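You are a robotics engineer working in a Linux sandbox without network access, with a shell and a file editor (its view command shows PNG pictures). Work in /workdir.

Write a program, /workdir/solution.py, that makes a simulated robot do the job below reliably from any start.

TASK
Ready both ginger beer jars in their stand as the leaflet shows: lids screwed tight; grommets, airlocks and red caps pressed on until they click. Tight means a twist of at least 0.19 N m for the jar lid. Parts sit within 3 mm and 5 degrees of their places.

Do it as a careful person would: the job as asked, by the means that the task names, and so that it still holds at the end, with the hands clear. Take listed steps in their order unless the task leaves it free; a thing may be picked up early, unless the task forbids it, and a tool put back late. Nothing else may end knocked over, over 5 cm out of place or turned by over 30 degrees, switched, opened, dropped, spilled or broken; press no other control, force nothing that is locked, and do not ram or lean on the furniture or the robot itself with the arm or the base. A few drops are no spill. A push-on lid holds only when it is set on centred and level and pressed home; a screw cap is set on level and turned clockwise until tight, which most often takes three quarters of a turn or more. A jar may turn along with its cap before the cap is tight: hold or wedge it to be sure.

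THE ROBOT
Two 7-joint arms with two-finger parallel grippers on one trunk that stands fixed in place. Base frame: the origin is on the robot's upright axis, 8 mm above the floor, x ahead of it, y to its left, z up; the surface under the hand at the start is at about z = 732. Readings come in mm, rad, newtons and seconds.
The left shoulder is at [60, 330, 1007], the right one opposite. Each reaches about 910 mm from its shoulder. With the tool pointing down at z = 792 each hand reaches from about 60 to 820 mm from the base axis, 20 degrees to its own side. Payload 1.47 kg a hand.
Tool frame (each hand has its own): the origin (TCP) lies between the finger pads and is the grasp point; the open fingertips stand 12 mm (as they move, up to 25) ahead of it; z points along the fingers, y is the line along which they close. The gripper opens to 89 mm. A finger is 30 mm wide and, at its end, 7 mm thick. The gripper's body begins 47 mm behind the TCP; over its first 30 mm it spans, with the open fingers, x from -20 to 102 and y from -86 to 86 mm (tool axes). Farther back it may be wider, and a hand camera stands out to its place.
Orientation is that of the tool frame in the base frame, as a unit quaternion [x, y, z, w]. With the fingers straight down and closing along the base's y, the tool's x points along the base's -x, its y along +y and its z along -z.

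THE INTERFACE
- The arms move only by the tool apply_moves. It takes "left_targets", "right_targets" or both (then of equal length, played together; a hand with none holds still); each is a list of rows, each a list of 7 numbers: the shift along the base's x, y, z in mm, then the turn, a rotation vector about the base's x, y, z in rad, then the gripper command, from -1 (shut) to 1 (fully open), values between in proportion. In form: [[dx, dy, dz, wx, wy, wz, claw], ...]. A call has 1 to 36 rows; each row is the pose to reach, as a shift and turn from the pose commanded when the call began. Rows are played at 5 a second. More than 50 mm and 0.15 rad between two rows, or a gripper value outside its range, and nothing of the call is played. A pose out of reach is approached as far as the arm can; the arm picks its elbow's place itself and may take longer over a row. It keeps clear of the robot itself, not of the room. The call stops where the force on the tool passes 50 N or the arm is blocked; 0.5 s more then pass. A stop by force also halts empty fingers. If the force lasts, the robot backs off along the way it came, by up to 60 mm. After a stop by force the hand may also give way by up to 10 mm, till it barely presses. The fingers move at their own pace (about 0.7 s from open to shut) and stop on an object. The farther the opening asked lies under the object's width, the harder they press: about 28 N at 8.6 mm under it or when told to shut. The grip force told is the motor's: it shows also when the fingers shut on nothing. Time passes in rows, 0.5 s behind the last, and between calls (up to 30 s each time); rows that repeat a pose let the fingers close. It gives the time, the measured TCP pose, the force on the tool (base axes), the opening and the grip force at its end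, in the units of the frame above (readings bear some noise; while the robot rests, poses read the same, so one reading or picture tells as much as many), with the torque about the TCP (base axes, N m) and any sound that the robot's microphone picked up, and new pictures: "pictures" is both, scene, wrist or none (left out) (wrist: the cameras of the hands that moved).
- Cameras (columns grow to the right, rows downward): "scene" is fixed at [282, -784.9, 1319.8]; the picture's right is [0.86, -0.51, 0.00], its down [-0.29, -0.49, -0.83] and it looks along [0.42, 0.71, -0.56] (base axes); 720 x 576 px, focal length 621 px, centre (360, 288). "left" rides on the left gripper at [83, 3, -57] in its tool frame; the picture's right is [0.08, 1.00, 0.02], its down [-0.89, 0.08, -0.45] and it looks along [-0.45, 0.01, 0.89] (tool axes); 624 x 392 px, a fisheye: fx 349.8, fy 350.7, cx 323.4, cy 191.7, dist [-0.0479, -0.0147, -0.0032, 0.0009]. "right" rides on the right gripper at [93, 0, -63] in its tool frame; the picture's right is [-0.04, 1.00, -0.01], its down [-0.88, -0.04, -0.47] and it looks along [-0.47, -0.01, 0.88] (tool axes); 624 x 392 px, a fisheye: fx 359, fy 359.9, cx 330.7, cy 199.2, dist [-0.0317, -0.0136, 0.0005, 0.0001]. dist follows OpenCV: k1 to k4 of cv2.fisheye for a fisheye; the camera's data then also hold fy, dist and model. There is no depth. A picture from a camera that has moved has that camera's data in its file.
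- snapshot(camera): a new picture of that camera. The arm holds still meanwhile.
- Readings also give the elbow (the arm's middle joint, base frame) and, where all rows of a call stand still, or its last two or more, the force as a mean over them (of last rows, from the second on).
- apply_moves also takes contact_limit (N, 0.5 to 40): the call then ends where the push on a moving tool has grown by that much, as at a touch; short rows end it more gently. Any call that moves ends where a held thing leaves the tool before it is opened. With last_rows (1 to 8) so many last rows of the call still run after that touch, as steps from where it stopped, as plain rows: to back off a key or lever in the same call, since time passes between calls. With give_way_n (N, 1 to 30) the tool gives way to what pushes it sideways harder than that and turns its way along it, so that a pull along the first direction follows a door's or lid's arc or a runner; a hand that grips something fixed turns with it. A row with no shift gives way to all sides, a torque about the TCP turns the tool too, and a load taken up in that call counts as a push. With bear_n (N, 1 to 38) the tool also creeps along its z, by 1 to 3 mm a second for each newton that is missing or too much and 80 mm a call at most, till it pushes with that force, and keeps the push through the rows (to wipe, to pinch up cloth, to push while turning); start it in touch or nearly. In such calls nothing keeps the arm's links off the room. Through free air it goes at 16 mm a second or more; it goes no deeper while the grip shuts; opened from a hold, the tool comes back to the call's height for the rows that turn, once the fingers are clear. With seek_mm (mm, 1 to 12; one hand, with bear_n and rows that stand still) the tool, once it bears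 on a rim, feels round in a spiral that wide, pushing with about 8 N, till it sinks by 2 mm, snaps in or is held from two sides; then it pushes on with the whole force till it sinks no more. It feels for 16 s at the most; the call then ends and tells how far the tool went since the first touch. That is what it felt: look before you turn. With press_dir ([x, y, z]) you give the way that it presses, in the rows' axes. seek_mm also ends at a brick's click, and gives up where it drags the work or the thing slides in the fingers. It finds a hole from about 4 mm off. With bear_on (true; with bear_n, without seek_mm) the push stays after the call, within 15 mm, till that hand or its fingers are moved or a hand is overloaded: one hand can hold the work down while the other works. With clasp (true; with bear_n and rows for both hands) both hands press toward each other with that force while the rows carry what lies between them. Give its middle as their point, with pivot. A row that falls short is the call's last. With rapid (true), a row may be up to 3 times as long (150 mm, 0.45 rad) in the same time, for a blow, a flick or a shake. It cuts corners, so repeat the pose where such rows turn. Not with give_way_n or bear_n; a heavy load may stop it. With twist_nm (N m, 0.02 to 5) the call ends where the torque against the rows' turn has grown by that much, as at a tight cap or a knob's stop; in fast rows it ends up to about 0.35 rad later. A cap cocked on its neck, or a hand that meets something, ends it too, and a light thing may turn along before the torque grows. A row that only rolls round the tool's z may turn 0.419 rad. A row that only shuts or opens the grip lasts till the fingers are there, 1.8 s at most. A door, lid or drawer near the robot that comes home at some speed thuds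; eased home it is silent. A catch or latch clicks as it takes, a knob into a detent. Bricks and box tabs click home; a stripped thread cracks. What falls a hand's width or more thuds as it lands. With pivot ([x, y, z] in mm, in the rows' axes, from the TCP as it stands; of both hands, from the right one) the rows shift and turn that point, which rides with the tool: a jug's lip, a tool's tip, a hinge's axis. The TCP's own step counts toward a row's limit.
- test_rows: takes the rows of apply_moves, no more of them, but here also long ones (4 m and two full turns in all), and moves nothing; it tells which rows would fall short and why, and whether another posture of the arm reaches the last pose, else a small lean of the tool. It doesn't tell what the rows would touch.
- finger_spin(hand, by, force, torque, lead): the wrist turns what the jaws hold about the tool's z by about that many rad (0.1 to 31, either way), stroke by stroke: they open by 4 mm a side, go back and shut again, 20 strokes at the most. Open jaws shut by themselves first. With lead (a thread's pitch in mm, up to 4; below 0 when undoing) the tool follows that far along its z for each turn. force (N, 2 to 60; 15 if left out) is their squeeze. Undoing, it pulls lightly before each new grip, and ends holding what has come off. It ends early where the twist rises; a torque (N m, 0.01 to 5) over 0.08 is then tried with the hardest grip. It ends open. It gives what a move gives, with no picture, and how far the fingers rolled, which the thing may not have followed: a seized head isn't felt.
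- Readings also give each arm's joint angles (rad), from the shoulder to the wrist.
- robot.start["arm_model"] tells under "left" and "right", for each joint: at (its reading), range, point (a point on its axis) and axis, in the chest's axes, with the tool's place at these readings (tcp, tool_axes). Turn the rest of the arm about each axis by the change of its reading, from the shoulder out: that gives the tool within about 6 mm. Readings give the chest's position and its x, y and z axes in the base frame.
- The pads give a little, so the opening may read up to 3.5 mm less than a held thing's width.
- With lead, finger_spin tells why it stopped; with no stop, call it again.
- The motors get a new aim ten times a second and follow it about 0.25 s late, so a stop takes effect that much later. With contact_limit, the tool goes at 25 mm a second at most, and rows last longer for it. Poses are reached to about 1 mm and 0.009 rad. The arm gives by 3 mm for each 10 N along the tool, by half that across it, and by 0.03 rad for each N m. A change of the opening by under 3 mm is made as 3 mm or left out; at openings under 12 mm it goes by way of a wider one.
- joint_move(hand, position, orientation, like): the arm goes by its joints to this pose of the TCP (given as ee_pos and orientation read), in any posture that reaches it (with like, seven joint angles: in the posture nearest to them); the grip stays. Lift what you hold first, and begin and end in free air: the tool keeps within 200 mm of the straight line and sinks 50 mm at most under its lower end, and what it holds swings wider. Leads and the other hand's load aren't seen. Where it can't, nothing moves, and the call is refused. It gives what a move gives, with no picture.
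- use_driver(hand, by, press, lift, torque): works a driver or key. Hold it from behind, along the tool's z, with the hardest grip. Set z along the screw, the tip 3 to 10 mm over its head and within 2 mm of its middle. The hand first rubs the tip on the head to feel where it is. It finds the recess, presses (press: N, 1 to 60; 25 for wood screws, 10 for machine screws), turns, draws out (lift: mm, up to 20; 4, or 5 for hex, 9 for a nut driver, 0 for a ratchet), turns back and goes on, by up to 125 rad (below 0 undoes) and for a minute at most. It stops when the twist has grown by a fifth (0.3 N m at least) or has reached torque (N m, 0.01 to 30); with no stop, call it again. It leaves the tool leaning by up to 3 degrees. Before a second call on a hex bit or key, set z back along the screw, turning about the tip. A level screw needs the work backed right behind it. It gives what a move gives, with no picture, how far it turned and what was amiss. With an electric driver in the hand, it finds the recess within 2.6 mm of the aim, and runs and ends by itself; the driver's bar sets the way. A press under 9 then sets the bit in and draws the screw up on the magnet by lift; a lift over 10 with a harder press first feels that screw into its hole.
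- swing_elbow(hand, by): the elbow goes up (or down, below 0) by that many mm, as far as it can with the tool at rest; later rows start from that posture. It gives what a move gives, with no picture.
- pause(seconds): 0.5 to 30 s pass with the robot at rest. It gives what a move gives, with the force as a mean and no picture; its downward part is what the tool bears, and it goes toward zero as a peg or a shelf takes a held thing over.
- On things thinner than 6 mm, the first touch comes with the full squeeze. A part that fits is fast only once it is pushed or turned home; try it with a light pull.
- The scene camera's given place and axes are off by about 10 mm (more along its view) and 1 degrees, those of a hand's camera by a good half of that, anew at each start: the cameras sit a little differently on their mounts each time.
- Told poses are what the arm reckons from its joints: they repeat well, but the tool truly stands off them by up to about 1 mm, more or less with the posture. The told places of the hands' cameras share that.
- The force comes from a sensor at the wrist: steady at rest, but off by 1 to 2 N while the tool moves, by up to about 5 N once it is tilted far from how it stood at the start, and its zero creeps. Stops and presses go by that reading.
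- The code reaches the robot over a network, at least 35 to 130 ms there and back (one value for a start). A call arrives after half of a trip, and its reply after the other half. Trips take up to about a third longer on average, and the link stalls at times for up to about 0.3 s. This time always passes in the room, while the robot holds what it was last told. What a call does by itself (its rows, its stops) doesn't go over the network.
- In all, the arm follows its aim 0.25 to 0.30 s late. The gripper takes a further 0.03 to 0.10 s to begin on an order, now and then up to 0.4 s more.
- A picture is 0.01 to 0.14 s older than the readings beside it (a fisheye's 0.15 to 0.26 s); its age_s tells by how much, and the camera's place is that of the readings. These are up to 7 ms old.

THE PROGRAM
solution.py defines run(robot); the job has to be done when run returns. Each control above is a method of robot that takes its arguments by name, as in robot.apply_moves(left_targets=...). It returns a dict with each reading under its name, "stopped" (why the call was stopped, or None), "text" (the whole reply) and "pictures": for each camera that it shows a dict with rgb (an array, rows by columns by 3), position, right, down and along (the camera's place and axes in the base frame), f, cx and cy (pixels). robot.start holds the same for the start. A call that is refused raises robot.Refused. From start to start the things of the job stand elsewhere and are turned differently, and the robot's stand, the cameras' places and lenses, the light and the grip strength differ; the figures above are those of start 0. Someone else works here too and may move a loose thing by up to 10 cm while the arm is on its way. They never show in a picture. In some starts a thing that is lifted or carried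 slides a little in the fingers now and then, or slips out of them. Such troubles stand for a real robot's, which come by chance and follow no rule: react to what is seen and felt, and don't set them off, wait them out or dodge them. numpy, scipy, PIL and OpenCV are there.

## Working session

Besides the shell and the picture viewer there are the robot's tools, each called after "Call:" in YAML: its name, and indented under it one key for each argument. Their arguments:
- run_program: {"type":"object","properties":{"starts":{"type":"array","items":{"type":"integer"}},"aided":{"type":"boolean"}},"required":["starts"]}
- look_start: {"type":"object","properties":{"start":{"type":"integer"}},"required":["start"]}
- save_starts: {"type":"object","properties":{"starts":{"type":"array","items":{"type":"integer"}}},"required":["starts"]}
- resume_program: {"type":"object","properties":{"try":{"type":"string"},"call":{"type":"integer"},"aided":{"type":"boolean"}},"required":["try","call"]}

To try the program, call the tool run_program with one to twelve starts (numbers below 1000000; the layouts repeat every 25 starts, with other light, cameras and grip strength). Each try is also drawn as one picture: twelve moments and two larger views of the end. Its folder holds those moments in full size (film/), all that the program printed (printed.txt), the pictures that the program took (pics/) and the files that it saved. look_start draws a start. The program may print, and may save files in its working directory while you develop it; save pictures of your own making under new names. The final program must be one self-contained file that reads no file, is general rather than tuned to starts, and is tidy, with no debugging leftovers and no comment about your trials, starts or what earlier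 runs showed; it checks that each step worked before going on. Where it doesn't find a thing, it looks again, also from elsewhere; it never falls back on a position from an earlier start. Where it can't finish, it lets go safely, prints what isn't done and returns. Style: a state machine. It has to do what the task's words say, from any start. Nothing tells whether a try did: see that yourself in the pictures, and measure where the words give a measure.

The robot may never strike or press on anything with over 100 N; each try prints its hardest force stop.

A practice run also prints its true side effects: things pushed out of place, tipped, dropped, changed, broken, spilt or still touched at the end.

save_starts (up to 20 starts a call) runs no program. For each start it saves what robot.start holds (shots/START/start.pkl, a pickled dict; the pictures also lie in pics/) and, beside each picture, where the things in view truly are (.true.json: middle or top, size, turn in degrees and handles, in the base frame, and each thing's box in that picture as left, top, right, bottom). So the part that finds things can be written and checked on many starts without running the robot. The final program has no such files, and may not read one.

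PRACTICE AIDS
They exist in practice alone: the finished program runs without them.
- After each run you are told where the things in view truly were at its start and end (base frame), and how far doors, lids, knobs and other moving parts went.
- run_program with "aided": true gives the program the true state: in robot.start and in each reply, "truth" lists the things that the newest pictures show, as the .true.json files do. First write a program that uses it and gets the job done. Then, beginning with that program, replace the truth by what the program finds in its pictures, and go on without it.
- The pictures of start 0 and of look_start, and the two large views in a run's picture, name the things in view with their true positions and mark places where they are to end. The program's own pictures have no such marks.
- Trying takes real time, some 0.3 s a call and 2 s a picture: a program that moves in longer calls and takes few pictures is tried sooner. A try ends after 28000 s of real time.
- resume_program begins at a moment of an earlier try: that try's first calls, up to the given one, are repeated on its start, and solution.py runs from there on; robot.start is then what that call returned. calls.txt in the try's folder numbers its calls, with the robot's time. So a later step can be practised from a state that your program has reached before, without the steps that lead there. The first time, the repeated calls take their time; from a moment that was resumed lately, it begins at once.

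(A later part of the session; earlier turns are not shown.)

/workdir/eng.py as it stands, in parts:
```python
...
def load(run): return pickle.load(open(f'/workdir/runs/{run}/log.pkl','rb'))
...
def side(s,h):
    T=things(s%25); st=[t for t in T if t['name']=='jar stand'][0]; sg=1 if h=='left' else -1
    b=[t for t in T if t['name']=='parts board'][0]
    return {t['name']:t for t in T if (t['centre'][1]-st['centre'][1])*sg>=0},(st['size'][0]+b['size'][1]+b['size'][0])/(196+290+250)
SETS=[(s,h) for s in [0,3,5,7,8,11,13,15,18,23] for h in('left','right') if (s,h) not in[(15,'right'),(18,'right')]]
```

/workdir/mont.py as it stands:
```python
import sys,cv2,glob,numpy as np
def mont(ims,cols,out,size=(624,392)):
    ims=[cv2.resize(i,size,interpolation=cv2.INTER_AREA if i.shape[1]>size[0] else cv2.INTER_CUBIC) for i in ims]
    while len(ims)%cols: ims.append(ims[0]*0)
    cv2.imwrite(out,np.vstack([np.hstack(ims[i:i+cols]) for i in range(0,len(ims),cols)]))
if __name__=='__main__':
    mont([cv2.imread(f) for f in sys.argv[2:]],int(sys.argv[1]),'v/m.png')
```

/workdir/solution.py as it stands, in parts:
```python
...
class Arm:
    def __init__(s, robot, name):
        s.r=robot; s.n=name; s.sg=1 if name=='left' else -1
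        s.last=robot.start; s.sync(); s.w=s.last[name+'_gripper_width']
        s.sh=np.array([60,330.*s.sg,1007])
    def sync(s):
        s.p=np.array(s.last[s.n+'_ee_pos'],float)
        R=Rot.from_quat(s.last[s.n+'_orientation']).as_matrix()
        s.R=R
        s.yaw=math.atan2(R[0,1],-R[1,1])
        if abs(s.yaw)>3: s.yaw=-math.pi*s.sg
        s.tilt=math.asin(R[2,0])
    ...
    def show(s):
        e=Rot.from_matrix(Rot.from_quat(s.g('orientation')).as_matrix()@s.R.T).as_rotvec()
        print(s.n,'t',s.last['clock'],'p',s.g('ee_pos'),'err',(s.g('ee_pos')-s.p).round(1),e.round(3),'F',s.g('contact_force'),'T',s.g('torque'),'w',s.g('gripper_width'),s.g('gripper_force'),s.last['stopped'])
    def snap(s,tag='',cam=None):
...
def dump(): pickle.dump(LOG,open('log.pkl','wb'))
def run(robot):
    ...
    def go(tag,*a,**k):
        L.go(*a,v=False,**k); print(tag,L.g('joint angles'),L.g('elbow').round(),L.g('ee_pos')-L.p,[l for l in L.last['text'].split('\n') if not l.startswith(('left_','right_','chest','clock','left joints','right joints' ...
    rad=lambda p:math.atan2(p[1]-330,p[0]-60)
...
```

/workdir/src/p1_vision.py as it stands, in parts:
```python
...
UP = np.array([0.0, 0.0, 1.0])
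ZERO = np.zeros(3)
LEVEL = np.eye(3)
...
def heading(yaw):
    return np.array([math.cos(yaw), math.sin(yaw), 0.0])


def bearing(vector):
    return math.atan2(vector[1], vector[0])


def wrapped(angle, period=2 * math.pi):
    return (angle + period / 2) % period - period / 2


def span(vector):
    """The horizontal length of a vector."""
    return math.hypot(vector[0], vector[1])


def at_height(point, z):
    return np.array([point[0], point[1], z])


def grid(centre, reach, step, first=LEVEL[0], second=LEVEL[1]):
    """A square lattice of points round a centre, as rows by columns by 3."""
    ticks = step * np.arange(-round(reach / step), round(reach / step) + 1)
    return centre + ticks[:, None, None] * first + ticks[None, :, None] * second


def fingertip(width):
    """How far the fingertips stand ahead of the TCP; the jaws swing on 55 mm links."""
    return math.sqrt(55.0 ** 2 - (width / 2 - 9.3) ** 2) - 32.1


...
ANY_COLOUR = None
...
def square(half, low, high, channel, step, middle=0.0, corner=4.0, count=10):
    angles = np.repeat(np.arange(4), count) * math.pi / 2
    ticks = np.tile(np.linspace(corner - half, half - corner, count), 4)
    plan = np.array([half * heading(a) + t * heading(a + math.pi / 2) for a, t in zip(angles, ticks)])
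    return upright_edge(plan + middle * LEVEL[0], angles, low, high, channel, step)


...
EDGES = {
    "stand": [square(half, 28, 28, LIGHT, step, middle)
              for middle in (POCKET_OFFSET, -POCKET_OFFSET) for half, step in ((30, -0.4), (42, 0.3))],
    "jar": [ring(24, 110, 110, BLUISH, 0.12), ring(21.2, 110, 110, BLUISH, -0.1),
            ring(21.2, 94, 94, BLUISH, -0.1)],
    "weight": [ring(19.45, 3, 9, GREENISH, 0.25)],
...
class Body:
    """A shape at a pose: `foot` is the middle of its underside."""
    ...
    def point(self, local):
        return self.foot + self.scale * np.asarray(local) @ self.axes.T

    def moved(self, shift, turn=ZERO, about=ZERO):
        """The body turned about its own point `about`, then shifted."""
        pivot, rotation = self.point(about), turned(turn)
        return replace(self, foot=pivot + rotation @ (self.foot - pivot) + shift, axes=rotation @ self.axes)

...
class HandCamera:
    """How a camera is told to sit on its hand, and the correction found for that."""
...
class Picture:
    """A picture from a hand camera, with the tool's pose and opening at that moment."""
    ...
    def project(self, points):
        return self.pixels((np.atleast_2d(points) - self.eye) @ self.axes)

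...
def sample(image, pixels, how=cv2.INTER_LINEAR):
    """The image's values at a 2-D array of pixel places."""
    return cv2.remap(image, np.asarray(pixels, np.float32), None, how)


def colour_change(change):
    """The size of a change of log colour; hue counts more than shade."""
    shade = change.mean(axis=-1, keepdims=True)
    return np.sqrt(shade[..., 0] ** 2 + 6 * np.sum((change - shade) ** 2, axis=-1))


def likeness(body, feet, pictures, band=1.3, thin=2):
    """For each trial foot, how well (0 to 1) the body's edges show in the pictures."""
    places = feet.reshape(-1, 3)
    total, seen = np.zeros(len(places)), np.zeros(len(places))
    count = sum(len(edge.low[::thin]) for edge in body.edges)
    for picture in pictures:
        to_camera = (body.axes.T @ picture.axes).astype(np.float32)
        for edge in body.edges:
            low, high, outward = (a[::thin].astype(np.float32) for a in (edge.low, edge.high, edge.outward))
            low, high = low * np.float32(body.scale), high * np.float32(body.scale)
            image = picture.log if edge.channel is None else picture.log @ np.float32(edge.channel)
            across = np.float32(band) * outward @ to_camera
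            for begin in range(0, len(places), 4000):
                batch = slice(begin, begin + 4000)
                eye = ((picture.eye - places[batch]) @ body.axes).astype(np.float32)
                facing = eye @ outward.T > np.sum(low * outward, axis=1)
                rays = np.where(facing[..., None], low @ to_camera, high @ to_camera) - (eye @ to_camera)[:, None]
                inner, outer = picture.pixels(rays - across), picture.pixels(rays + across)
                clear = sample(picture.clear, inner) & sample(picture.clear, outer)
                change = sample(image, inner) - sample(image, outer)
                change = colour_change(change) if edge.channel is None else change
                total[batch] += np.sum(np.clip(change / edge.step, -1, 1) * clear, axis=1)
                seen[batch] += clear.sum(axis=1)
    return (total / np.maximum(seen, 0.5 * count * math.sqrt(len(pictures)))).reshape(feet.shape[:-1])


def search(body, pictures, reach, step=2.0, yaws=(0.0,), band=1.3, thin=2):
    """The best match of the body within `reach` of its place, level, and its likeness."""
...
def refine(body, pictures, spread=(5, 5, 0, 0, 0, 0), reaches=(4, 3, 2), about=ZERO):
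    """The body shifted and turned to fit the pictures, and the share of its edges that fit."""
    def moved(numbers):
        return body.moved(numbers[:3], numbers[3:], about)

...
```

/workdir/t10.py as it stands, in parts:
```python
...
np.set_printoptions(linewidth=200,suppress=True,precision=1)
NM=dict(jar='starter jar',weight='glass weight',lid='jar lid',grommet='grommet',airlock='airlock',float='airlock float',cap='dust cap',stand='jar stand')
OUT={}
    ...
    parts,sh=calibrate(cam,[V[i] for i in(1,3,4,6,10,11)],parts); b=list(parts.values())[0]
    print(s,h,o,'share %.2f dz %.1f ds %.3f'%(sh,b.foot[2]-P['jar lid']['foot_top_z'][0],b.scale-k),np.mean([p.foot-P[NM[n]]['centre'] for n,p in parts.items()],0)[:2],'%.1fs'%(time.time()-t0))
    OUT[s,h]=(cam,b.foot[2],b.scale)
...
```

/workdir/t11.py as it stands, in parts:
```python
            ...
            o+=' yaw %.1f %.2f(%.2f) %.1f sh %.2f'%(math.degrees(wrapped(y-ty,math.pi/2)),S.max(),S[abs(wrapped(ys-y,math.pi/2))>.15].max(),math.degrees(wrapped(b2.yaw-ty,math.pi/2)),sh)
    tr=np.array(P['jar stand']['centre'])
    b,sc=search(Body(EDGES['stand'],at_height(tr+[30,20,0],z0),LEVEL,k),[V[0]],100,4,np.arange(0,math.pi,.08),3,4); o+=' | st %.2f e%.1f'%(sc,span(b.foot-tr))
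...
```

View /workdir/v/m.png

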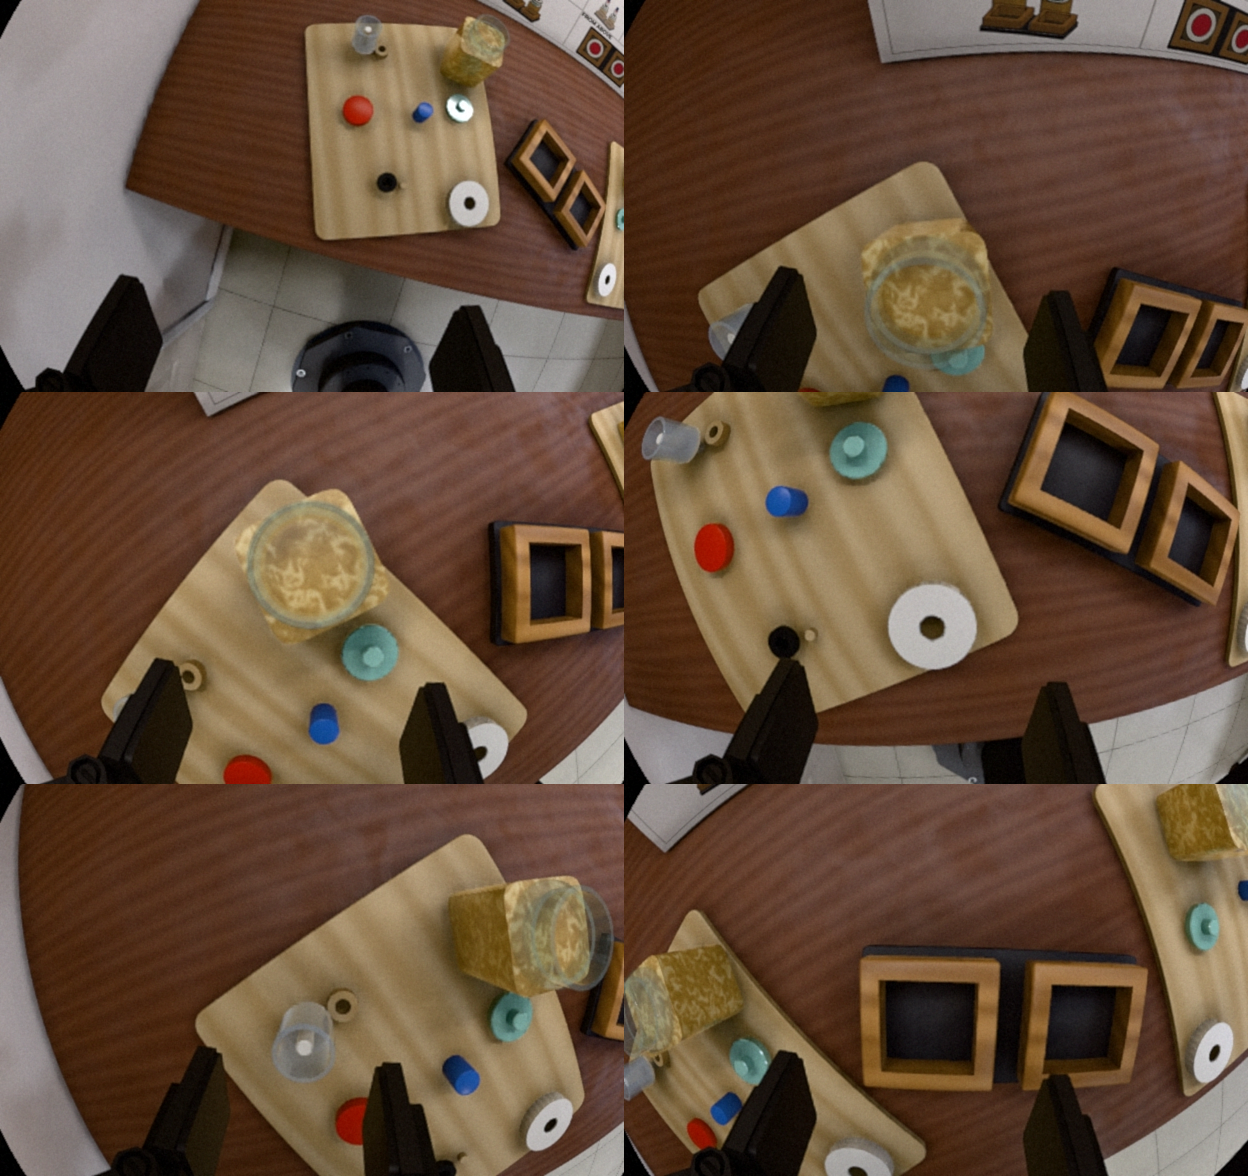

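```bash
cd /workdir && cat > t12.py <<'E'
from t10 import *
from mont import mont
C=pickle.load(open('cal2.pkl','rb'))
ims=[]
for s,h in SETS[::3]:
    cam,z0,k=C[s,h]; P,_=side(s,h)
    L=[e for e in load(f'004_start{s}') if e['hand']==h]
    for i in (7,9,10):
        V=Picture(L[i]['pic'],cam,L[i]['w']); tr=np.array(P['starter jar']['centre'])
        u=V.project(tr)[0].astype(int)
        y=V.log@np.float32([0,1,-1]); y=np.clip((y-np.median(y))*300+80,0,255).astype(np.uint8)
        for im in (L[i]['pic']['rgb'][...,::-1].copy(),cv2.cvtColor(y,cv2.COLOR_GRAY2BGR)):
            ims.append(cv2.getRectSubPix(im,(210,210),(float(u[0]),float(u[1]))))
mont(ims,6,'v/m.png',(210,210))
E
OMP_NUM_THREADS=1 python t12.py
```

```text
(no output)
```

View /workdir/v/m.png

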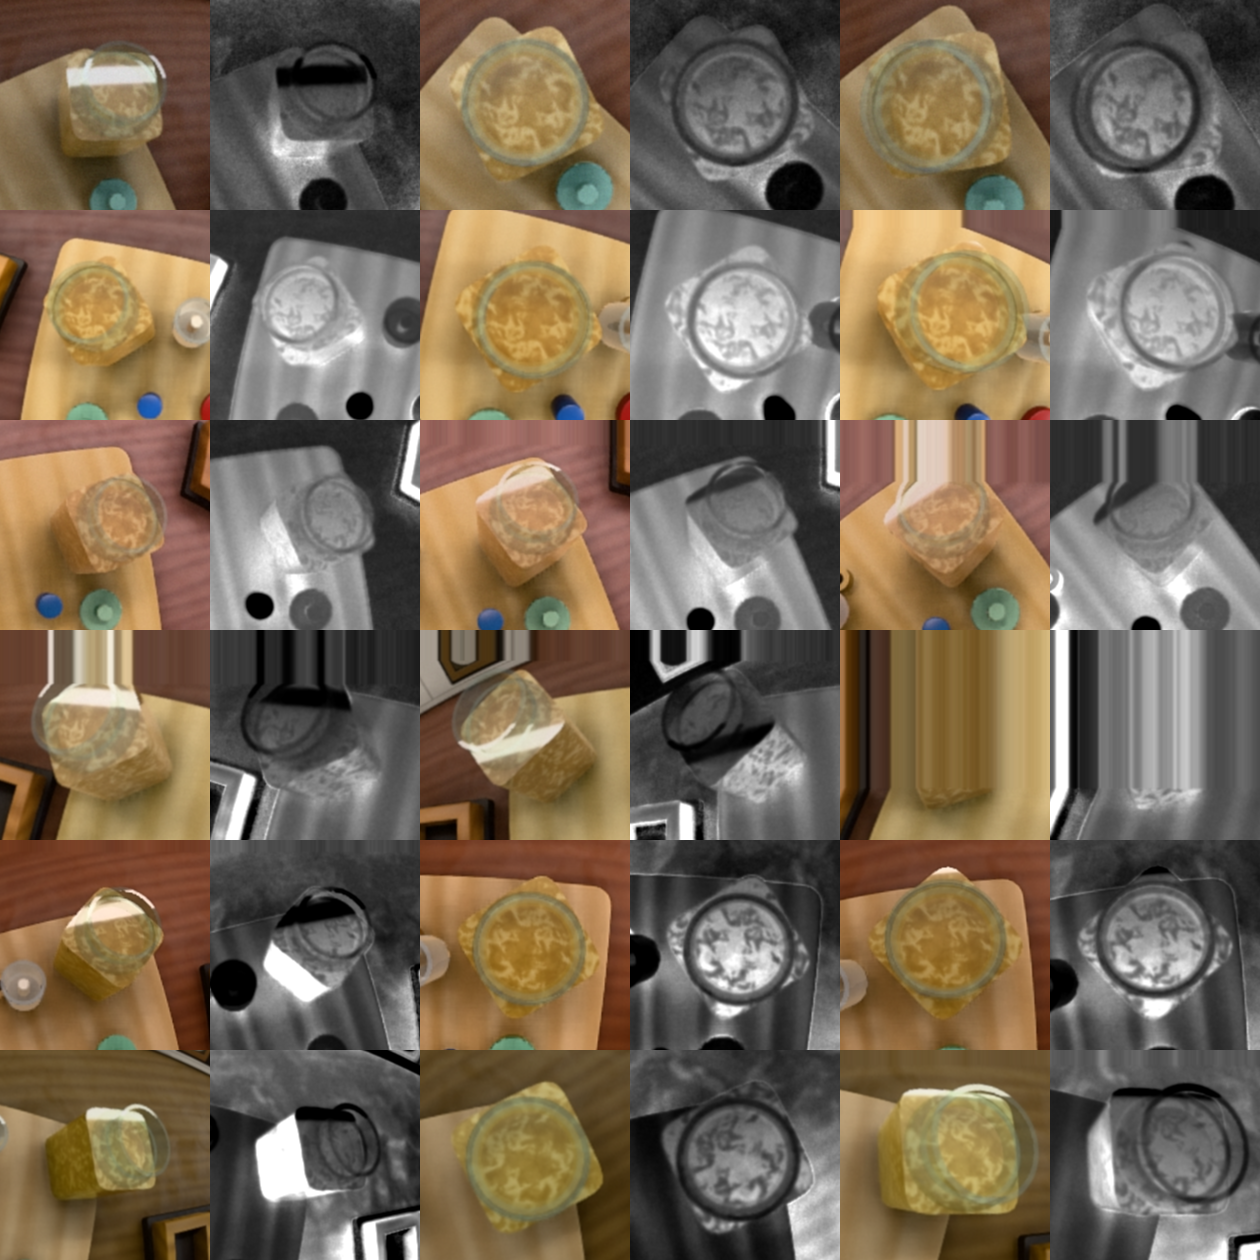

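```bash
cd /workdir && cat > t13.py <<'E'
from t10 import *
from mont import mont
C=pickle.load(open('cal2.pkl','rb'))
D={}
for s,h in SETS:
    cam,z0,k=C[s,h]; P,_=side(s,h)
    L=[e for e in load(f'004_start{s}') if e['hand']==h]; W=[Picture(L[i]['pic'],cam,L[i]['w']) for i in (6,7,8,9,10)]
    tr=np.array(P['starter jar']['centre'])
    b,sc=search(Body(EDGES['jar'],at_height(tr,z0),LEVEL,k),W,5,1); b,sh=refine(b,W)
    D[s,h]=(b,W,math.radians(P['starter jar']['yaw']))
ims=[]
for H in (88,90,92,94,96,98):
    A=0
    for b,W,ty in D.values():
        bb=b.moved(ZERO,ty*UP)
        G=bb.point(grid(H*UP,40,.25))
        for V in W:
            u=V.project(G.reshape(-1,3)).reshape(*G.shape[:2],2); im=sample(V.log,u,cv2.INTER_CUBIC)
            gx,gy=np.gradient(im,axis=(0,1)); m=np.sqrt(colour_change(gx)**2+colour_change(gy)**2)*sample(V.clear,u)
            A=A+m/(m+.01)
    A=A+A[::-1]; A=A+A[:,::-1]; A=A+A.T
    pr=A[160+60:160+84,160:].mean(0); i=100+pr[100:].argmax(); print(H,i*.25,pr[i].round(1),pr[150].round(1))
    ims.append(cv2.cvtColor((A/A.max()*255).astype(np.uint8),cv2.COLOR_GRAY2BGR))
mont(ims,3,'v/m.png',(321,321))
E
OMP_NUM_THREADS=1 python t13.py
```

```text
88 27.75 516.8 411.0
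90 27.0 510.7 411.0
92 26.75 509.0 410.3
94 26.25 505.4 410.8
96 25.75 501.8 412.6
98 25.25 497.3 413.2
```

View /workdir/v/m.png

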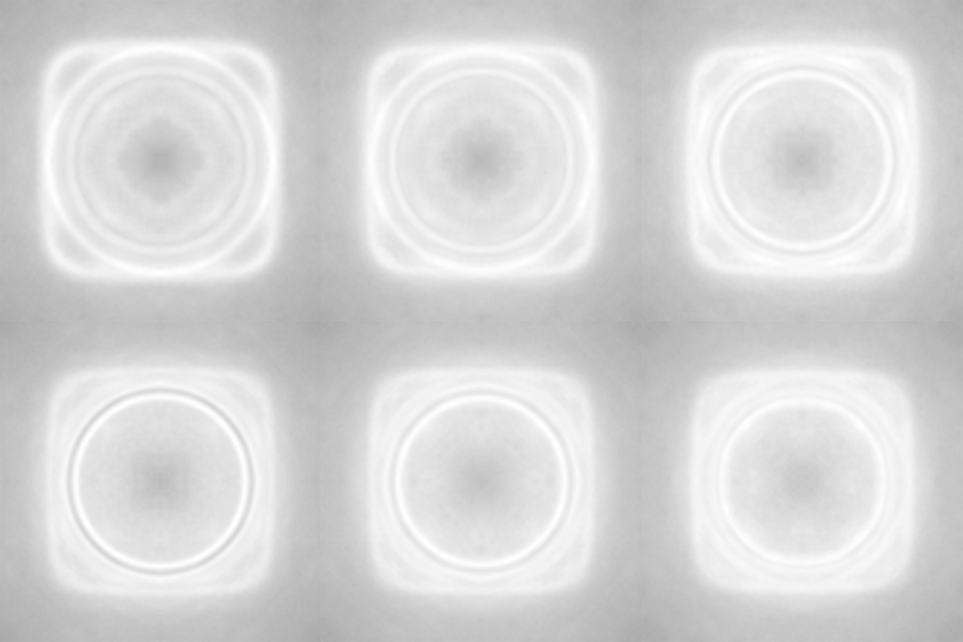

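```bash
cd /workdir && sed -i 's/for H in (88,90,92,94,96,98)/for H in (80,82,83,84,85,86)/' t13.py && cat >> t13.py <<'E'
def yawscore(b,W,H,half):
    ys=np.radians(np.arange(0,90,.5)); e=square(half,H,H,None,1,corner=6,count=24); S=np.zeros(len(ys))
    for i,y in enumerate(ys):
        t=b.moved(ZERO,y*UP)
        for V in W:
            u=[V.project(t.point(e.low+.6*w))[None] for w in (e.outward,-e.outward,e.along,-e.along)]
            c=[sample(V.log,x) for x in u]; n=colour_change(c[0]-c[1]); tt=colour_change(c[2]-c[3])
            S[i]+=np.mean((n-tt)/(n+tt+.03)*sample(V.clear,u[0]))/len(W)
    return ys,gaussian_filter1d(S,2,mode='wrap')
for H in (83,84,85):
  o=''
  for b,W,ty in D.values():
    ys,S=yawscore(b,W,H,29); y=ys[S.argmax()]
    o+=' %.1f(%.2f/%.2f)'%(math.degrees(wrapped(y-ty,math.pi/2)),S.max(),S[abs(wrapped(ys-y,math.pi/2))>.15].max())
  print(H,o)
E
OMP_NUM_THREADS=1 python t13.py
```

```text
80 29.25 557.9 414.7
82 29.0 569.3 412.4
83 28.75 565.6 412.1
84 28.75 556.5 412.0
85 28.5 543.6 410.9
86 28.25 531.3 410.5
83  -0.5(0.44/0.22) 0.5(0.39/0.19) 0.0(0.44/0.20) 0.5(0.35/0.20) 0.0(0.46/0.20) -1.0(0.38/0.22) -0.5(0.40/0.17) -0.5(0.33/0.18) 0.0(0.45/0.23) 0.0(0.34/0.17) 0.5(0.47/0.22) 0.0(0.44/0.18) 0.0(0.47/0.22) 0.0(0.49/0.23) 0.5(0.40/0.19) 0.0(0.57/0.25) -0.5(0.38/0.19) 0.0(0.44/0.21)
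84  -1.0(0.43/0.21) 0.0(0.38/0.19) 0.5(0.41/0.21) 0.5(0.33/0.21) 0.0(0.42/0.21) -0.5(0.37/0.22) -0.5(0.39/0.17) 0.0(0.31/0.19) 0.0(0.44/0.22) 0.0(0.31/0.17) 0.5(0.46/0.22) -0.5(0.41/0.17) 0.0(0.45/0.23) 0.0(0.46/0.24) 0.5(0.38/0.19) 0.5(0.54/0.27) -0.5(0.38/0.20) 0.0(0.42/0.21)
85  -1.5(0.40/0.21) -0.5(0.36/0.19) 0.5(0.39/0.23) 0.5(0.31/0.21) 0.5(0.37/0.23) -0.5(0.36/0.23) -0.5(0.37/0.18) 0.0(0.31/0.20) -0.5(0.41/0.21) 0.5(0.26/0.17) 0.5(0.44/0.23) -0.5(0.37/0.18) 0.0(0.42/0.23) -0.5(0.42/0.26) 0.5(0.34/0.19) 0.5(0.50/0.28) 0.0(0.37/0.22) 0.0(0.40/0.21)
```

```bash
cd /workdir && sed -i 's/^JAR_BODY = .*/JAR_BODY = [square(29, 82, 82, ANY_COLOUR, 0.25, corner=6, count=20)]/' src/p1_vision.py && python - <<'E'
s=open('t13.py').read()
s=s[:s.index('ims=[]')]+'''
for band,st in ((.6,.25),(1,.25),(1,.4)):
  o=''
  for b,W,ty in D.values():
    JB=[square(29, 82, 82, ANY_COLOUR, st, corner=6, count=20)]
    ys=np.radians(np.arange(0,90,1.5)); S=np.array([likeness(replace(b,edges=JB).moved(ZERO,y*UP),b.foot[None],W,band,1)[0] for y in ys]); y=ys[S.argmax()]
    b2,sh=refine(replace(b,edges=JB+EDGES['jar']).moved(ZERO,y*UP),W,(1,1,0,0,0,.05),(3,2,2))
    o+=' %.1f,%.1f(%.2f/%.2f)'%(math.degrees(wrapped(y-ty,math.pi/2)),math.degrees(wrapped(b2.yaw-ty,math.pi/2)),S.max(),S[abs(wrapped(ys-y,math.pi/2))>.15].max())
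  print(band,st,o)
'''
open('t14.py','w').write(s)
E
OMP_NUM_THREADS=1 python t14.py
```

```text
0.6 0.25  0.5,-0.8(0.75/0.58) 0.0,0.2(0.61/0.40) -1.0,-0.1(0.71/0.49) -0.5,-0.4(0.64/0.48) 0.5,0.1(0.84/0.51) -1.0,-1.6(0.59/0.43) -1.0,-0.4(0.65/0.39) -1.0,-0.3(0.58/0.44) -1.0,-0.5(0.73/0.53) 0.0,-0.3(0.75/0.47) 0.0,0.3(0.76/0.48) 0.5,0.4(0.74/0.49) -0.5,-0.0(0.83/0.59) 0.5,0.7(0.89/0.64) 0.0,0.1(0.80/0.61) -0.5,0.0(0.91/0.59) -0.5,0.0(0.64/0.49) 1.0,0.2(0.72/0.49)
1 0.25  0.5,-0.8(0.85/0.72) 0.0,0.2(0.76/0.55) 0.5,0.1(0.83/0.64) -0.5,-0.4(0.78/0.63) 0.5,0.1(0.94/0.68) -1.0,-1.6(0.74/0.59) 0.5,-0.4(0.78/0.57) 0.5,-0.0(0.73/0.60) -1.0,-0.5(0.85/0.69) -1.5,-0.3(0.85/0.59) 1.5,0.4(0.87/0.66) -1.0,0.3(0.85/0.64) -0.5,-0.0(0.93/0.75) 0.5,0.7(0.96/0.77) 0.0,0.1(0.90/0.74) -0.5,0.0(0.96/0.74) -0.5,0.0(0.79/0.64) 1.0,0.2(0.85/0.65)
1 0.4  0.5,-0.8(0.72/0.57) 0.0,0.2(0.57/0.38) 0.5,0.1(0.68/0.48) -0.5,-0.4(0.60/0.46) 0.5,0.1(0.83/0.53) -1.0,-1.3(0.57/0.43) -1.0,-0.5(0.61/0.39) -1.0,-0.1(0.56/0.43) -1.0,-0.5(0.72/0.54) 0.0,-0.3(0.74/0.47) 0.0,0.4(0.75/0.50) 0.5,0.4(0.70/0.49) -0.5,0.0(0.81/0.59) 0.5,0.7(0.87/0.63) 0.0,0.0(0.78/0.60) -0.5,0.1(0.89/0.60) -0.5,-0.0(0.62/0.47) 1.0,0.2(0.70/0.49)
```

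```bash
cd /workdir && ls v; python - <<'E'
import cv2
im=cv2.imread('shots/0/pics/000_scene.png')
import numpy as np
src=np.float32([[547,93],[719,186],[575,369],[456,235]]); dst=np.float32([[0,0],[1000,0],[1000,800],[0,800]])
cv2.imwrite('v/m.png',cv2.warpPerspective(im,cv2.getPerspectiveTransform(src,dst),(1000,800),flags=cv2.INTER_CUBIC))
E
```

```text
a.png
b.png
lay.png
m.png
m0.jpg
m1.jpg
m2.jpg
```

View /workdir/v/m.png

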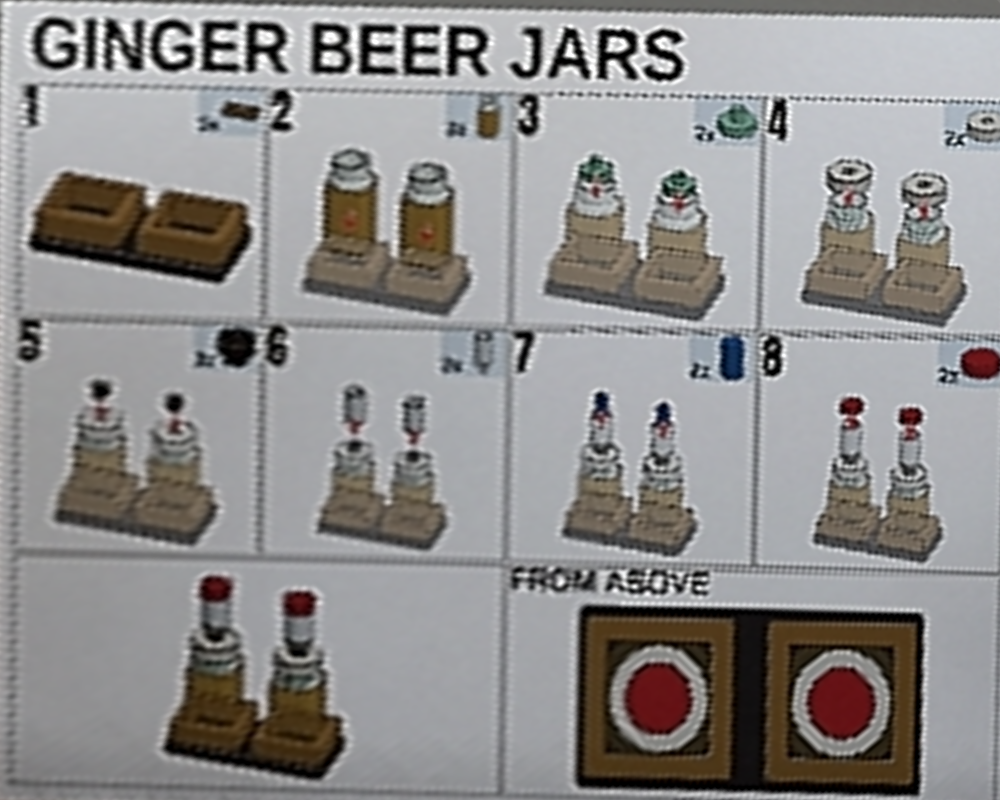

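```bash
cd /workdir && cat > src/p2_arm.py <<'E'


# ---------------------------------------------------------------- moving

@dataclass
class Pose:
    """A pose of the tool: its fingers lean by `tilt` from straight down toward the bearing `yaw`."""
    point: np.ndarray
    yaw: float
    tilt: float

    @classmethod
    def putting(cls, local, point, yaw, tilt):
        """The pose that has the tool's own point `local` at `point`."""
        return cls(point - cls(ZERO, yaw, tilt).world(local), yaw, tilt)

    @property
    def axes(self):
        ahead = heading(self.yaw)
        x = math.cos(self.tilt) * ahead + math.sin(self.tilt) * UP
        z = math.sin(self.tilt) * ahead - math.cos(self.tilt) * UP
        return np.column_stack([x, heading(self.yaw - math.pi / 2), z])

    def world(self, local):
        return self.point + np.asarray(local) @ self.axes.T

    def local(self, point):
        return (point - self.point) @ self.axes

    def shifted(self, shift):
        return replace(self, point=self.point + shift)

    def swung(self, centre, angle):
        """The pose turned about the upright through `centre`."""
        return Pose.putting(self.local(centre), centre, self.yaw + angle, self.tilt)

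    def toward(self, goal, share):
        return Pose(*(a + share * (b - a) for a, b in zip(vars(self).values(), vars(goal).values())))


class Arm:
    """One arm with its gripper and camera. `pose` is the pose last commanded."""

    def __init__(self, robot, name):
        self.robot, self.name = robot, name
        self.side = 1 if name == "left" else -1
        self.shoulder = np.array(robot.start["chest position"]) + (60, 330 * self.side, 0)
        self.reply = robot.start
        self.opening = self.width
        self.pose = Pose(ZERO, math.copysign(math.pi, self.reading("joint angles")[6]) * self.side, 0.0)
        self.take_measured_pose()
        self.camera = HandCamera(robot.start["pictures"][name], self.pose.point, self.axes)
        self.heard = ""

    def reading(self, what):
        return np.array(self.reply[f"{self.name}_{what}"], float)

    @property
    def width(self):
        return float(self.reading("gripper_width"))

    @property
    def force(self):
        return self.reading("contact_force")

    @property
    def measured(self):
        axes = Rotation.from_quat(self.reading("orientation")).as_matrix()
        yaw = self.pose.yaw + wrapped(bearing(axes[:, 1]) + math.pi / 2 - self.pose.yaw)
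        return Pose(self.reading("ee_pos"), yaw, math.atan2(axes[2, 0], -axes[2, 2]))

    def take_measured_pose(self):
        self.pose = self.measured
        self.axes = Rotation.from_quat(self.reading("orientation")).as_matrix()

    def play(self, poses, **options):
        """Play one row for each pose. Returns why the robot stopped, or None."""
        claw = min(1.0, self.opening / 44.4 - 1)
        for begin in range(0, len(poses), 36):
            batch = poses[begin:begin + 36]
            rows = [[*(pose.point - self.pose.point), *Rotation.from_matrix(pose.axes @ self.axes.T).as_rotvec(), claw]
                    for pose in batch]
            self.reply = self.robot.apply_moves(**{f"{self.name}_targets": np.array(rows).tolist()}, **options)
            self.pose, self.axes = batch[-1], batch[-1].axes
            if self.reply["stopped"] or "out of reach" in self.reply["text"]:
                self.take_measured_pose()
                return self.reply["stopped"] or "out of reach"
        return None

    def move(self, *goals, step=35.0, turn=0.12, rest=0, **options):
        """Go through the goals on straight lines, by `step` mm and `turn` rad a row at most."""
        poses = [self.pose]
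        for goal in goals:
            start = poses[-1]
            count = math.ceil(max(np.linalg.norm(goal.point - start.point) / step,
                                  math.hypot(goal.yaw - start.yaw, goal.tilt - start.tilt) / turn, 1))
            poses += [start.toward(goal, (i + 1) / count) for i in range(count)]
        return self.play(poses[1:] + poses[-1:] * rest, **options)

    def open_to(self, opening):
        self.opening = opening
        self.play([self.pose] * 2)

    def look(self):
        return Picture(self.robot.snapshot(camera=self.name)["pictures"][self.name], self.camera, self.width)
E
cat > src/x_common.py <<'E'

import sys, pickle
np.set_printoptions(suppress=True,precision=2,linewidth=220)
NM=dict(jar='starter jar',weight='glass weight',lid='jar lid',grommet='grommet',airlock='airlock',float='airlock float',cap='dust cap',stand='jar stand')
LOG=[]
def notes(r): return ' | '.join(l for l in r['text'].split('\n') if not l.startswith(('left_','right_','chest','clock')))
def show(a,tag=''):
    m=a.measured
    print(tag,'t',a.reply['clock'],'p',m.point,'e',m.point-a.pose.point,'%.3f %.3f'%(m.yaw-a.pose.yaw,m.tilt-a.pose.tilt),'F',a.force,'T',a.reading('torque').round(3).tolist(),'w',a.width,a.reading('gripper_force'),notes(a.reply))
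def truth(a,name,near,tag=''):
    r=a.robot.snapshot(camera=a.name); T=r['truth']
    LOG.append(dict(tag=tag or name,hand=a.name,pic=r['pictures'][a.name],w=a.width,truth=T)); pickle.dump(LOG,open('log.pkl','wb'))
    t=min([t for t in T if t['name']==NM[name]],key=lambda t:span(np.array(t['centre'])-near))
    print('   TRUE',name,t['centre'],t['yaw'],t['tilt'],t['foot_top_z']); return at_height(t['centre'],t['foot_top_z'][0]),math.radians(t['yaw'])
def rad(a,p): return bearing(p-a.shoulder)
def grasp(foot,h,d,w,yaw,tilt): return Pose.putting((-15.5,0,fingertip(w)),foot+h*UP-d*heading(yaw),yaw,tilt)
def resume(robot,name):
    st=pickle.load(open('/workdir/shots/0/start.pkl','rb'))
    robot.start=dict(robot.pause(seconds=.5)); robot.start['pictures']=robot.snapshot(camera=name)['pictures']; robot.start.setdefault('chest position',st['chest position'])
    a=Arm(robot,name); a.pose.yaw=wrapped(a.pose.yaw); return a
E
cat > src/x.py <<'E'
def run(robot):
    sys.stdout=open('out.txt','w',buffering=1)
    print(robot.start.keys())
    a=Arm(robot,'right'); s=.963; z0=741.6
    a.move(Pose(np.array([520,-300,1000.]),0,.3),rest=2)
    jar,jy=truth(a,'jar',[684,-360,0]); st,sy=truth(a,'stand',[0,0,0]); jar[2]=z0
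    pk=at_height(st+52*s*heading(sy),z0); th=.3
    dy=wrapped(sy-jy-(rad(a,pk)-rad(a,jar)),math.pi/2); y0=rad(a,jar)-dy/2; y1=rad(a,pk)+dy/2
    g=grasp(jar,82*s+3,13,46,y0,th); a.opening=66
    a.move(g.shifted(50*UP),rest=1); show(a,'over'); truth(a,'jar',jar)
    a.move(g,step=8,contact_limit=6); show(a,'down'); a.open_to(0); show(a,'shut'); truth(a,'jar',jar)
    loc=g.local(jar)
    a.move(g.shifted(90*UP),step=20,rest=3); show(a,'lift'); truth(a,'jar',jar)
    p=Pose.putting(loc,pk,y1,th)
    a.move(p.shifted(90*UP),p.shifted(35*UP),step=20,rest=3); show(a,'over'); truth(a,'jar',pk); print(pk)
    a.move(p.shifted(-3*UP),step=2,contact_limit=6); show(a,'in'); truth(a,'jar',pk)
    a.move(a.pose,rest=3); show(a,'rest')
    if a.pose.point[2]>p.point[2]+10:
        a.play([a.pose]*10,bear_n=8,seek_mm=4,press_dir=[0,0,-1]); show(a,'seek'); a.take_measured_pose(); truth(a,'jar',pk)
    q=a.pose.shifted(5*UP); a.move(q,rest=2); show(a,'raised')
    for k in range(4):
        d=heading(sy+k*math.pi/2)
        for x in (.5,1,1.5,2,3):
            a.move(q.shifted(d*x),rest=2); print(k,x,((a.measured.point-q.point)@d).round(2),(a.force@d).round(2))
        a.move(q,rest=1)
    truth(a,'stand',pk); truth(a,'jar',pk)
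    a.move(q.shifted(-8*UP),step=1,contact_limit=3); show(a,'in'); a.open_to(66); a.move(q.shifted(70*UP),rest=2); pk,_=truth(a,'jar',pk)
    # weight
    w=np.array([614,-321,z0]); g=grasp(w,14*s,6,14,rad(a,w),th); a.opening=34
    a.move(g.shifted(150*UP),g.shifted(30*UP),rest=2); truth(a,'weight',w)
    a.move(g,step=5,contact_limit=6); show(a,'down'); a.open_to(0); show(a,'shut'); truth(a,'weight',w); loc=g.local(w)
    p=Pose.putting(loc,at_height(pk,z0),rad(a,pk),th)
    a.move(g.shifted(130*UP),p.shifted(130*UP),p.shifted(112*UP),step=20,rest=2); show(a,'over'); truth(a,'weight',pk)
    a.move(p.shifted(60*UP),step=1.5,contact_limit=3); show(a,'in'); truth(a,'weight',pk)
    a.open_to(20); show(a,'open'); truth(a,'weight',pk); a.move(p.shifted(150*UP),step=15,rest=2); truth(a,'weight',pk)
E
cat src/p1_vision.py src/p2_arm.py src/x_common.py src/x.py > solution.py
```

```text
(no output)
```

Call:
run_program:
  starts: [0]
  aided: true

```text
start 0: the program ran to its end; ended at 83 s after 61 calls; force stops 0; side effects: none; picture: runs/007_start0/film.png
truly, at the start (base frame, mm): jar stand middle [655.0, -149.0, 750.0], turned -128.0 degrees; starter jar middle [805.0, 20.0, 794.0], turned -14.0 degrees; glass weight middle [739.0, 27.0, 752.0], turned 129.0 degrees; airlock float middle [723.0, 80.0, 756.0], turned 165.0 degrees; starter jar middle [684.0, -360.0, 794.0], turned 63.0 degrees; glass weight middle [614.0, -321.0, 752.0], turned -72.0 degrees; airlock float middle [604.0, -400.0, 756.0], turned -65.0 degrees; jar lid middle [619.0, 14.0, 749.0], turned -66.0 degrees; grommet middle [635.0, 119.0, 749.0], turned 131.0 degrees; airlock middle [805.0, 156.0, 774.0], turned -41.0 degrees; dust cap middle [719.0, 158.0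, 748.0], turned -160.0 degrees; jar lid middle [514.0, -280.0, 749.0], turned 158.0 degrees; grommet middle [483.0, -384.0, 749.0], turned 2.0 degrees; airlock middle [652.0, -440.0, 774.0], turned 130.0 degrees; dust cap middle [570.0, -459.0, 748.0], turned -70.0 degrees; parts board middle [590.0, -387.0, 743.0], turned -102.0 degrees
truly, at the end (base frame, mm): jar stand middle [656.0, -149.0, 750.0], turned -127.0 degrees; starter jar middle [805.0, 20.0, 794.0], turned -14.0 degrees; glass weight middle [739.0, 27.0, 752.0], turned 129.0 degrees; airlock float middle [723.0, 80.0, 756.0], turned 165.0 degrees; starter jar middle [626.0, -189.0, 798.0], turned 53.0 degrees; glass weight middle [627.0, -189.0, 835.0], turned -62.0 degrees; airlock float middle [604.0, -400.0, 756.0], turned -65.0 degrees; jar lid middle [619.0, 14.0, 749.0], turned -66.0 degrees; grommet middle [635.0, 119.0, 749.0], turned 131.0 degrees; airlock middle [805.0, 156.0, 774.0], turned -41.0 degrees; dust cap middle [719.0, 158.0, 748.0], turned -160.0 degrees; jar lid middle [514.0, -280.0, 749.0], turned 158.0 degrees; grommet middle [483.0, -384.0, 749.0], turned 2.0 degrees; airlock middle [652.0, -440.0, 774.0], turned 130.0 degrees; dust cap middle [570.0, -459.0, 748.0], turned -70.0 degrees; parts board middle [590.0, -387.0, 743.0], turned -102.0 degrees
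```

```bash
cd /workdir && cat $(ls -d runs/* | tail -1)/out.txt
```

```text
dict_keys(['stopped', 'text', 'clock', 'left_ee_pos', 'left_orientation', 'left_contact_force', 'left_torque', 'left_gripper_width', 'left_gripper_force', 'left_joint angles', 'left_elbow', 'right_ee_pos', 'right_orientation', 'right_contact_force', 'right_torque', 'right_gripper_width', 'right_gripper_force', 'right_joint angles', 'right_elbow', 'chest position', 'chest axes', 'truth', 'pictures', 'arm_model'])
   TRUE jar [684.0, -360.0, 794.0] 63.0 0 [742.0, 847.0]
   TRUE stand [655.0, -149.0, 750.0] -128.0 0 [732.0, 768.0]
over t 8.9 p [ 679.7 -360.5  897.9] e [ 0.06  0.36 -0.47] -0.002 -0.001 F [-0.2  0.  -0.1] T [0.0, -0.03, 0.01] w 66.0 0.0 right joints allow a turn about the tool's z of: [4.014, -2.618]
   TRUE jar [684.0, -360.0, 794.0] 63.0 0 [742.0, 847.0]
down t 11.7 p [ 679.1 -361.1  847.7] e [-0.54 -0.24 -0.67] -0.002 -0.001 F [-0.3  0.1 -0.1] T [-0.01, -0.04, 0.01] w 66.0 0.0 right joints allow a turn about the tool's z of: [4.014, -3.316]
shut t 13.2 p [ 679.4 -360.9  848.6] e [-0.24 -0.04  0.23] -0.004 -0.001 F [-1.1 -0.8  1. ] T [-0.03, 0.0, 0.02] w 51.2 27.6 right joints allow a turn about the tool's z of: [4.014, -3.316]
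   TRUE jar [685.0, -359.0, 795.0] 63.0 1 [741.0, 848.0]
lift t 15.6 p [ 679.4 -361.   938.2] e [-0.24 -0.14 -0.17] -0.001 -0.002 F [-0.1  0.1 -4. ] T [-0.02, -0.01, 0.01] w 45.6 27.9 right joints allow a turn about the tool's z of: [4.014, -2.618]
   TRUE jar [685.0, -359.0, 877.0] 65.0 2 [824.0, 931.0]
over t 19.6 p [ 619.5 -188.5  883.1] e [-0.22 -0.03 -0.27] -0.001 -0.001 F [-0.1 -0.1 -3.9] T [0.01, 0.0, 0.02] w 45.6 27.4 right joints allow a turn about the tool's z of: [3.491, -3.491]
   TRUE jar [626.0, -188.0, 822.0] 54.0 1 [769.0, 876.0]
[ 624.17 -188.46  741.6 ]
in t 21.3 p [ 619.6 -189.6  880. ] e [0. 0. 0.] 0.000 0.000 F [-0.3 -0.2 -3.8] T [-0.03, 0.08, 0.01] w 45.2 27.5 right joints allow a turn about the tool's z of: [3.491, -3.491] | stopped in row 4 (right hand): the force on the tool changed by as much as was asked; the commanded pose now lies on the row's line, as far along as the tool got
   TRUE jar [626.0, -189.0, 819.0] 54.0 2 [766.0, 873.0]
rest t 22.9 p [ 619.4 -188.9  880.6] e [-0.2  0.7  0.6] -0.004 0.004 F [-0.8 -2.  -1.7] T [-0.2, 0.0, -0.05] w 45.2 28.0 right joints allow a turn about the tool's z of: [3.491, -3.491]
seek t 27.6 p [ 619.2 -189.2  859.5] e [0. 0. 0.] 0.000 0.000 F [-0.5 -0.1 -2.9] T [-0.03, 0.05, 0.0] w 45.2 27.2 right joints allow a turn about the tool's z of: [3.491, -4.014] | the right tool went since the first touch: [-0.4, -0.2, -21.0] | stopped in row 10 (right hand): it sank and bears again, or is held from two sides; the commanded pose is now the measured one
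   TRUE jar [625.0, -188.0, 799.0] 53.0 1 [745.0, 852.0]
raised t 29.0 p [ 619.8 -188.9  864.9] e [0.6 0.3 0.4] -0.001 0.006 F [ 0.1  1.2 -4.4] T [0.14, -0.06, -0.01] w 45.2 26.4 right joints allow a turn about the tool's z of: [3.491, -3.491]
0 0.5 -0.54 -1.63
0 1 -0.12 -2.15
0 1.5 0.38 -2.38
0 2 1.18 -3.06
0 3 1.28 -3.3
1 0.5 0.5 -1.53
1 1 1.24 -1.59
1 1.5 1.24 -1.37
1 2 1.61 -2.53
1 3 3.42 -1.8
2 0.5 0.44 -0.67
2 1 0.6 -0.75
2 1.5 1.52 -0.66
2 2 1.43 -2.15
2 3 1.94 -3.24
3 0.5 -0.52 -0.33
3 1 -0.34 -1.25
3 1.5 0.6 -1.14
3 2 0.97 -1.56
3 3 2.39 -1.98
   TRUE stand [656.0, -149.0, 750.0] -128.0 0 [732.0, 768.0]
   TRUE jar [626.0, -189.0, 803.0] 53.0 0 [750.0, 856.0]
in t 61.2 p [ 619.4 -189.7  859.3] e [0. 0. 0.] 0.000 0.000 F [-0.5  0.8 -3.1] T [-0.08, -0.05, 0.0] w 45.2 26.5 right joints allow a turn about the tool's z of: [3.491, -4.014] | stopped in row 8 (right hand): the force on the tool changed by as much as was asked; the commanded pose now lies on the row's line, as far along as the tool got
   TRUE jar [626.0, -189.0, 798.0] 52.0 0 [745.0, 851.0]
   TRUE weight [614.0, -321.0, 752.0] -72.0 0 [742.0, 763.0]
down t 68.8 p [ 616.4 -321.   781.6] e [ 0.35 -0.03  0.11] -0.002 -0.003 F [-0.2  0.4 -0.2] T [-0.07, -0.04, 0.0] w 33.6 0.0 right joints allow a turn about the tool's z of: [3.84, -3.84]
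shut t 70.3 p [ 616.2 -320.9  781.5] e [0.15 0.07 0.01] -0.000 -0.003 F [-0.1  0.5 -0.1] T [-0.08, -0.02, 0.0] w 13.2 27.8 right joints allow a turn about the tool's z of: [3.84, -3.84]
   TRUE weight [614.0, -321.0, 752.0] -72.0 0 [742.0, 763.0]
over t 74.5 p [ 628.3 -188.3  893.6] e [0.31 0.2  0.11] -0.003 -0.003 F [ 0.1  0.4 -0.8] T [-0.06, -0.02, 0.0] w 13.2 28.2 right joints allow a turn about the tool's z of: [3.665, -2.967]
   TRUE weight [626.0, -189.0, 865.0] -59.0 0 [854.0, 875.0]
in t 78.6 p [ 628.6 -188.   872.9] e [0. 0. 0.] 0.000 0.000 F [-0.7  0.1  0.4] T [-0.04, -0.08, 0.0] w 13.2 27.5 right joints allow a turn about the tool's z of: [3.665, -3.665] | stopped in row 17 (right hand): the force on the tool changed by as much as was asked; the commanded pose now lies on the row's line, as far along as the tool got
   TRUE weight [626.0, -189.0, 844.0] -59.0 0 [833.0, 855.0]
open t 80.4 p [ 628.2 -188.5  873.6] e [-0.4 -0.5  0.7] 0.006 0.002 F [-0.6 -0.4  1.4] T [-0.07, -0.05, -0.02] w 19.2 0.1 right joints allow a turn about the tool's z of: [3.665, -3.665]
   TRUE weight [627.0, -189.0, 835.0] -62.0 0 [824.0, 845.0]
   TRUE weight [627.0, -189.0, 835.0] -62.0 0 [824.0, 845.0]
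```

```bash
cd /workdir && cat > vw.py <<'E'
import sys,pickle,glob,cv2
from mont import mont
run=sorted(glob.glob('runs/%s*'%sys.argv[1]))[-1]
L=pickle.load(open(run+'/log.pkl','rb')); idx=[int(i) for i in sys.argv[2:]]
ims=[]
for i in idx:
    im=L[i]['pic']['rgb'][...,::-1].copy(); cv2.putText(im,f"{i} {L[i].get('tag','')}",(5,18),0,.6,(0,255,255),1); ims.append(im)
mont(ims,2,'v/m.png'); print(len(L))
E
python vw.py 007 4 6 13 17; tail -4 runs/007_start0/calls.txt | cut -c1-200
```

```text
58 80.4 s apply_moves
59 80.5 s snapshot
60 82.4 s apply_moves
61 82.5 s snapshotTraceback (most recent call last):
  File "/workdir/vw.py", line 7, in <module>
    im=L[i]['pic']['rgb'][...,::-1].copy(); cv2.putText(im,f"{i} {L[i].get('tag','')}",(5,18),0,.6,(0,255,255),1); ims.append(im)
       ~^^^
IndexError: list index out of range
```

View /workdir/v/m.png

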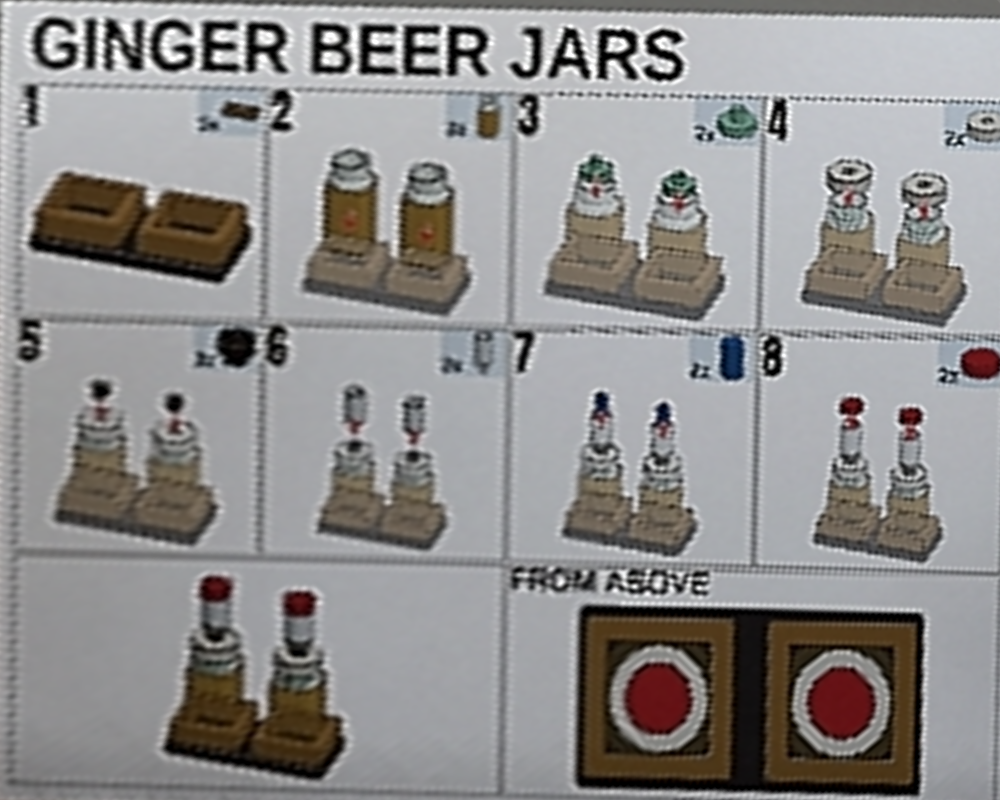

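```bash
cd /workdir && python vw.py 007 4 5 13 16
```

```text
17
```

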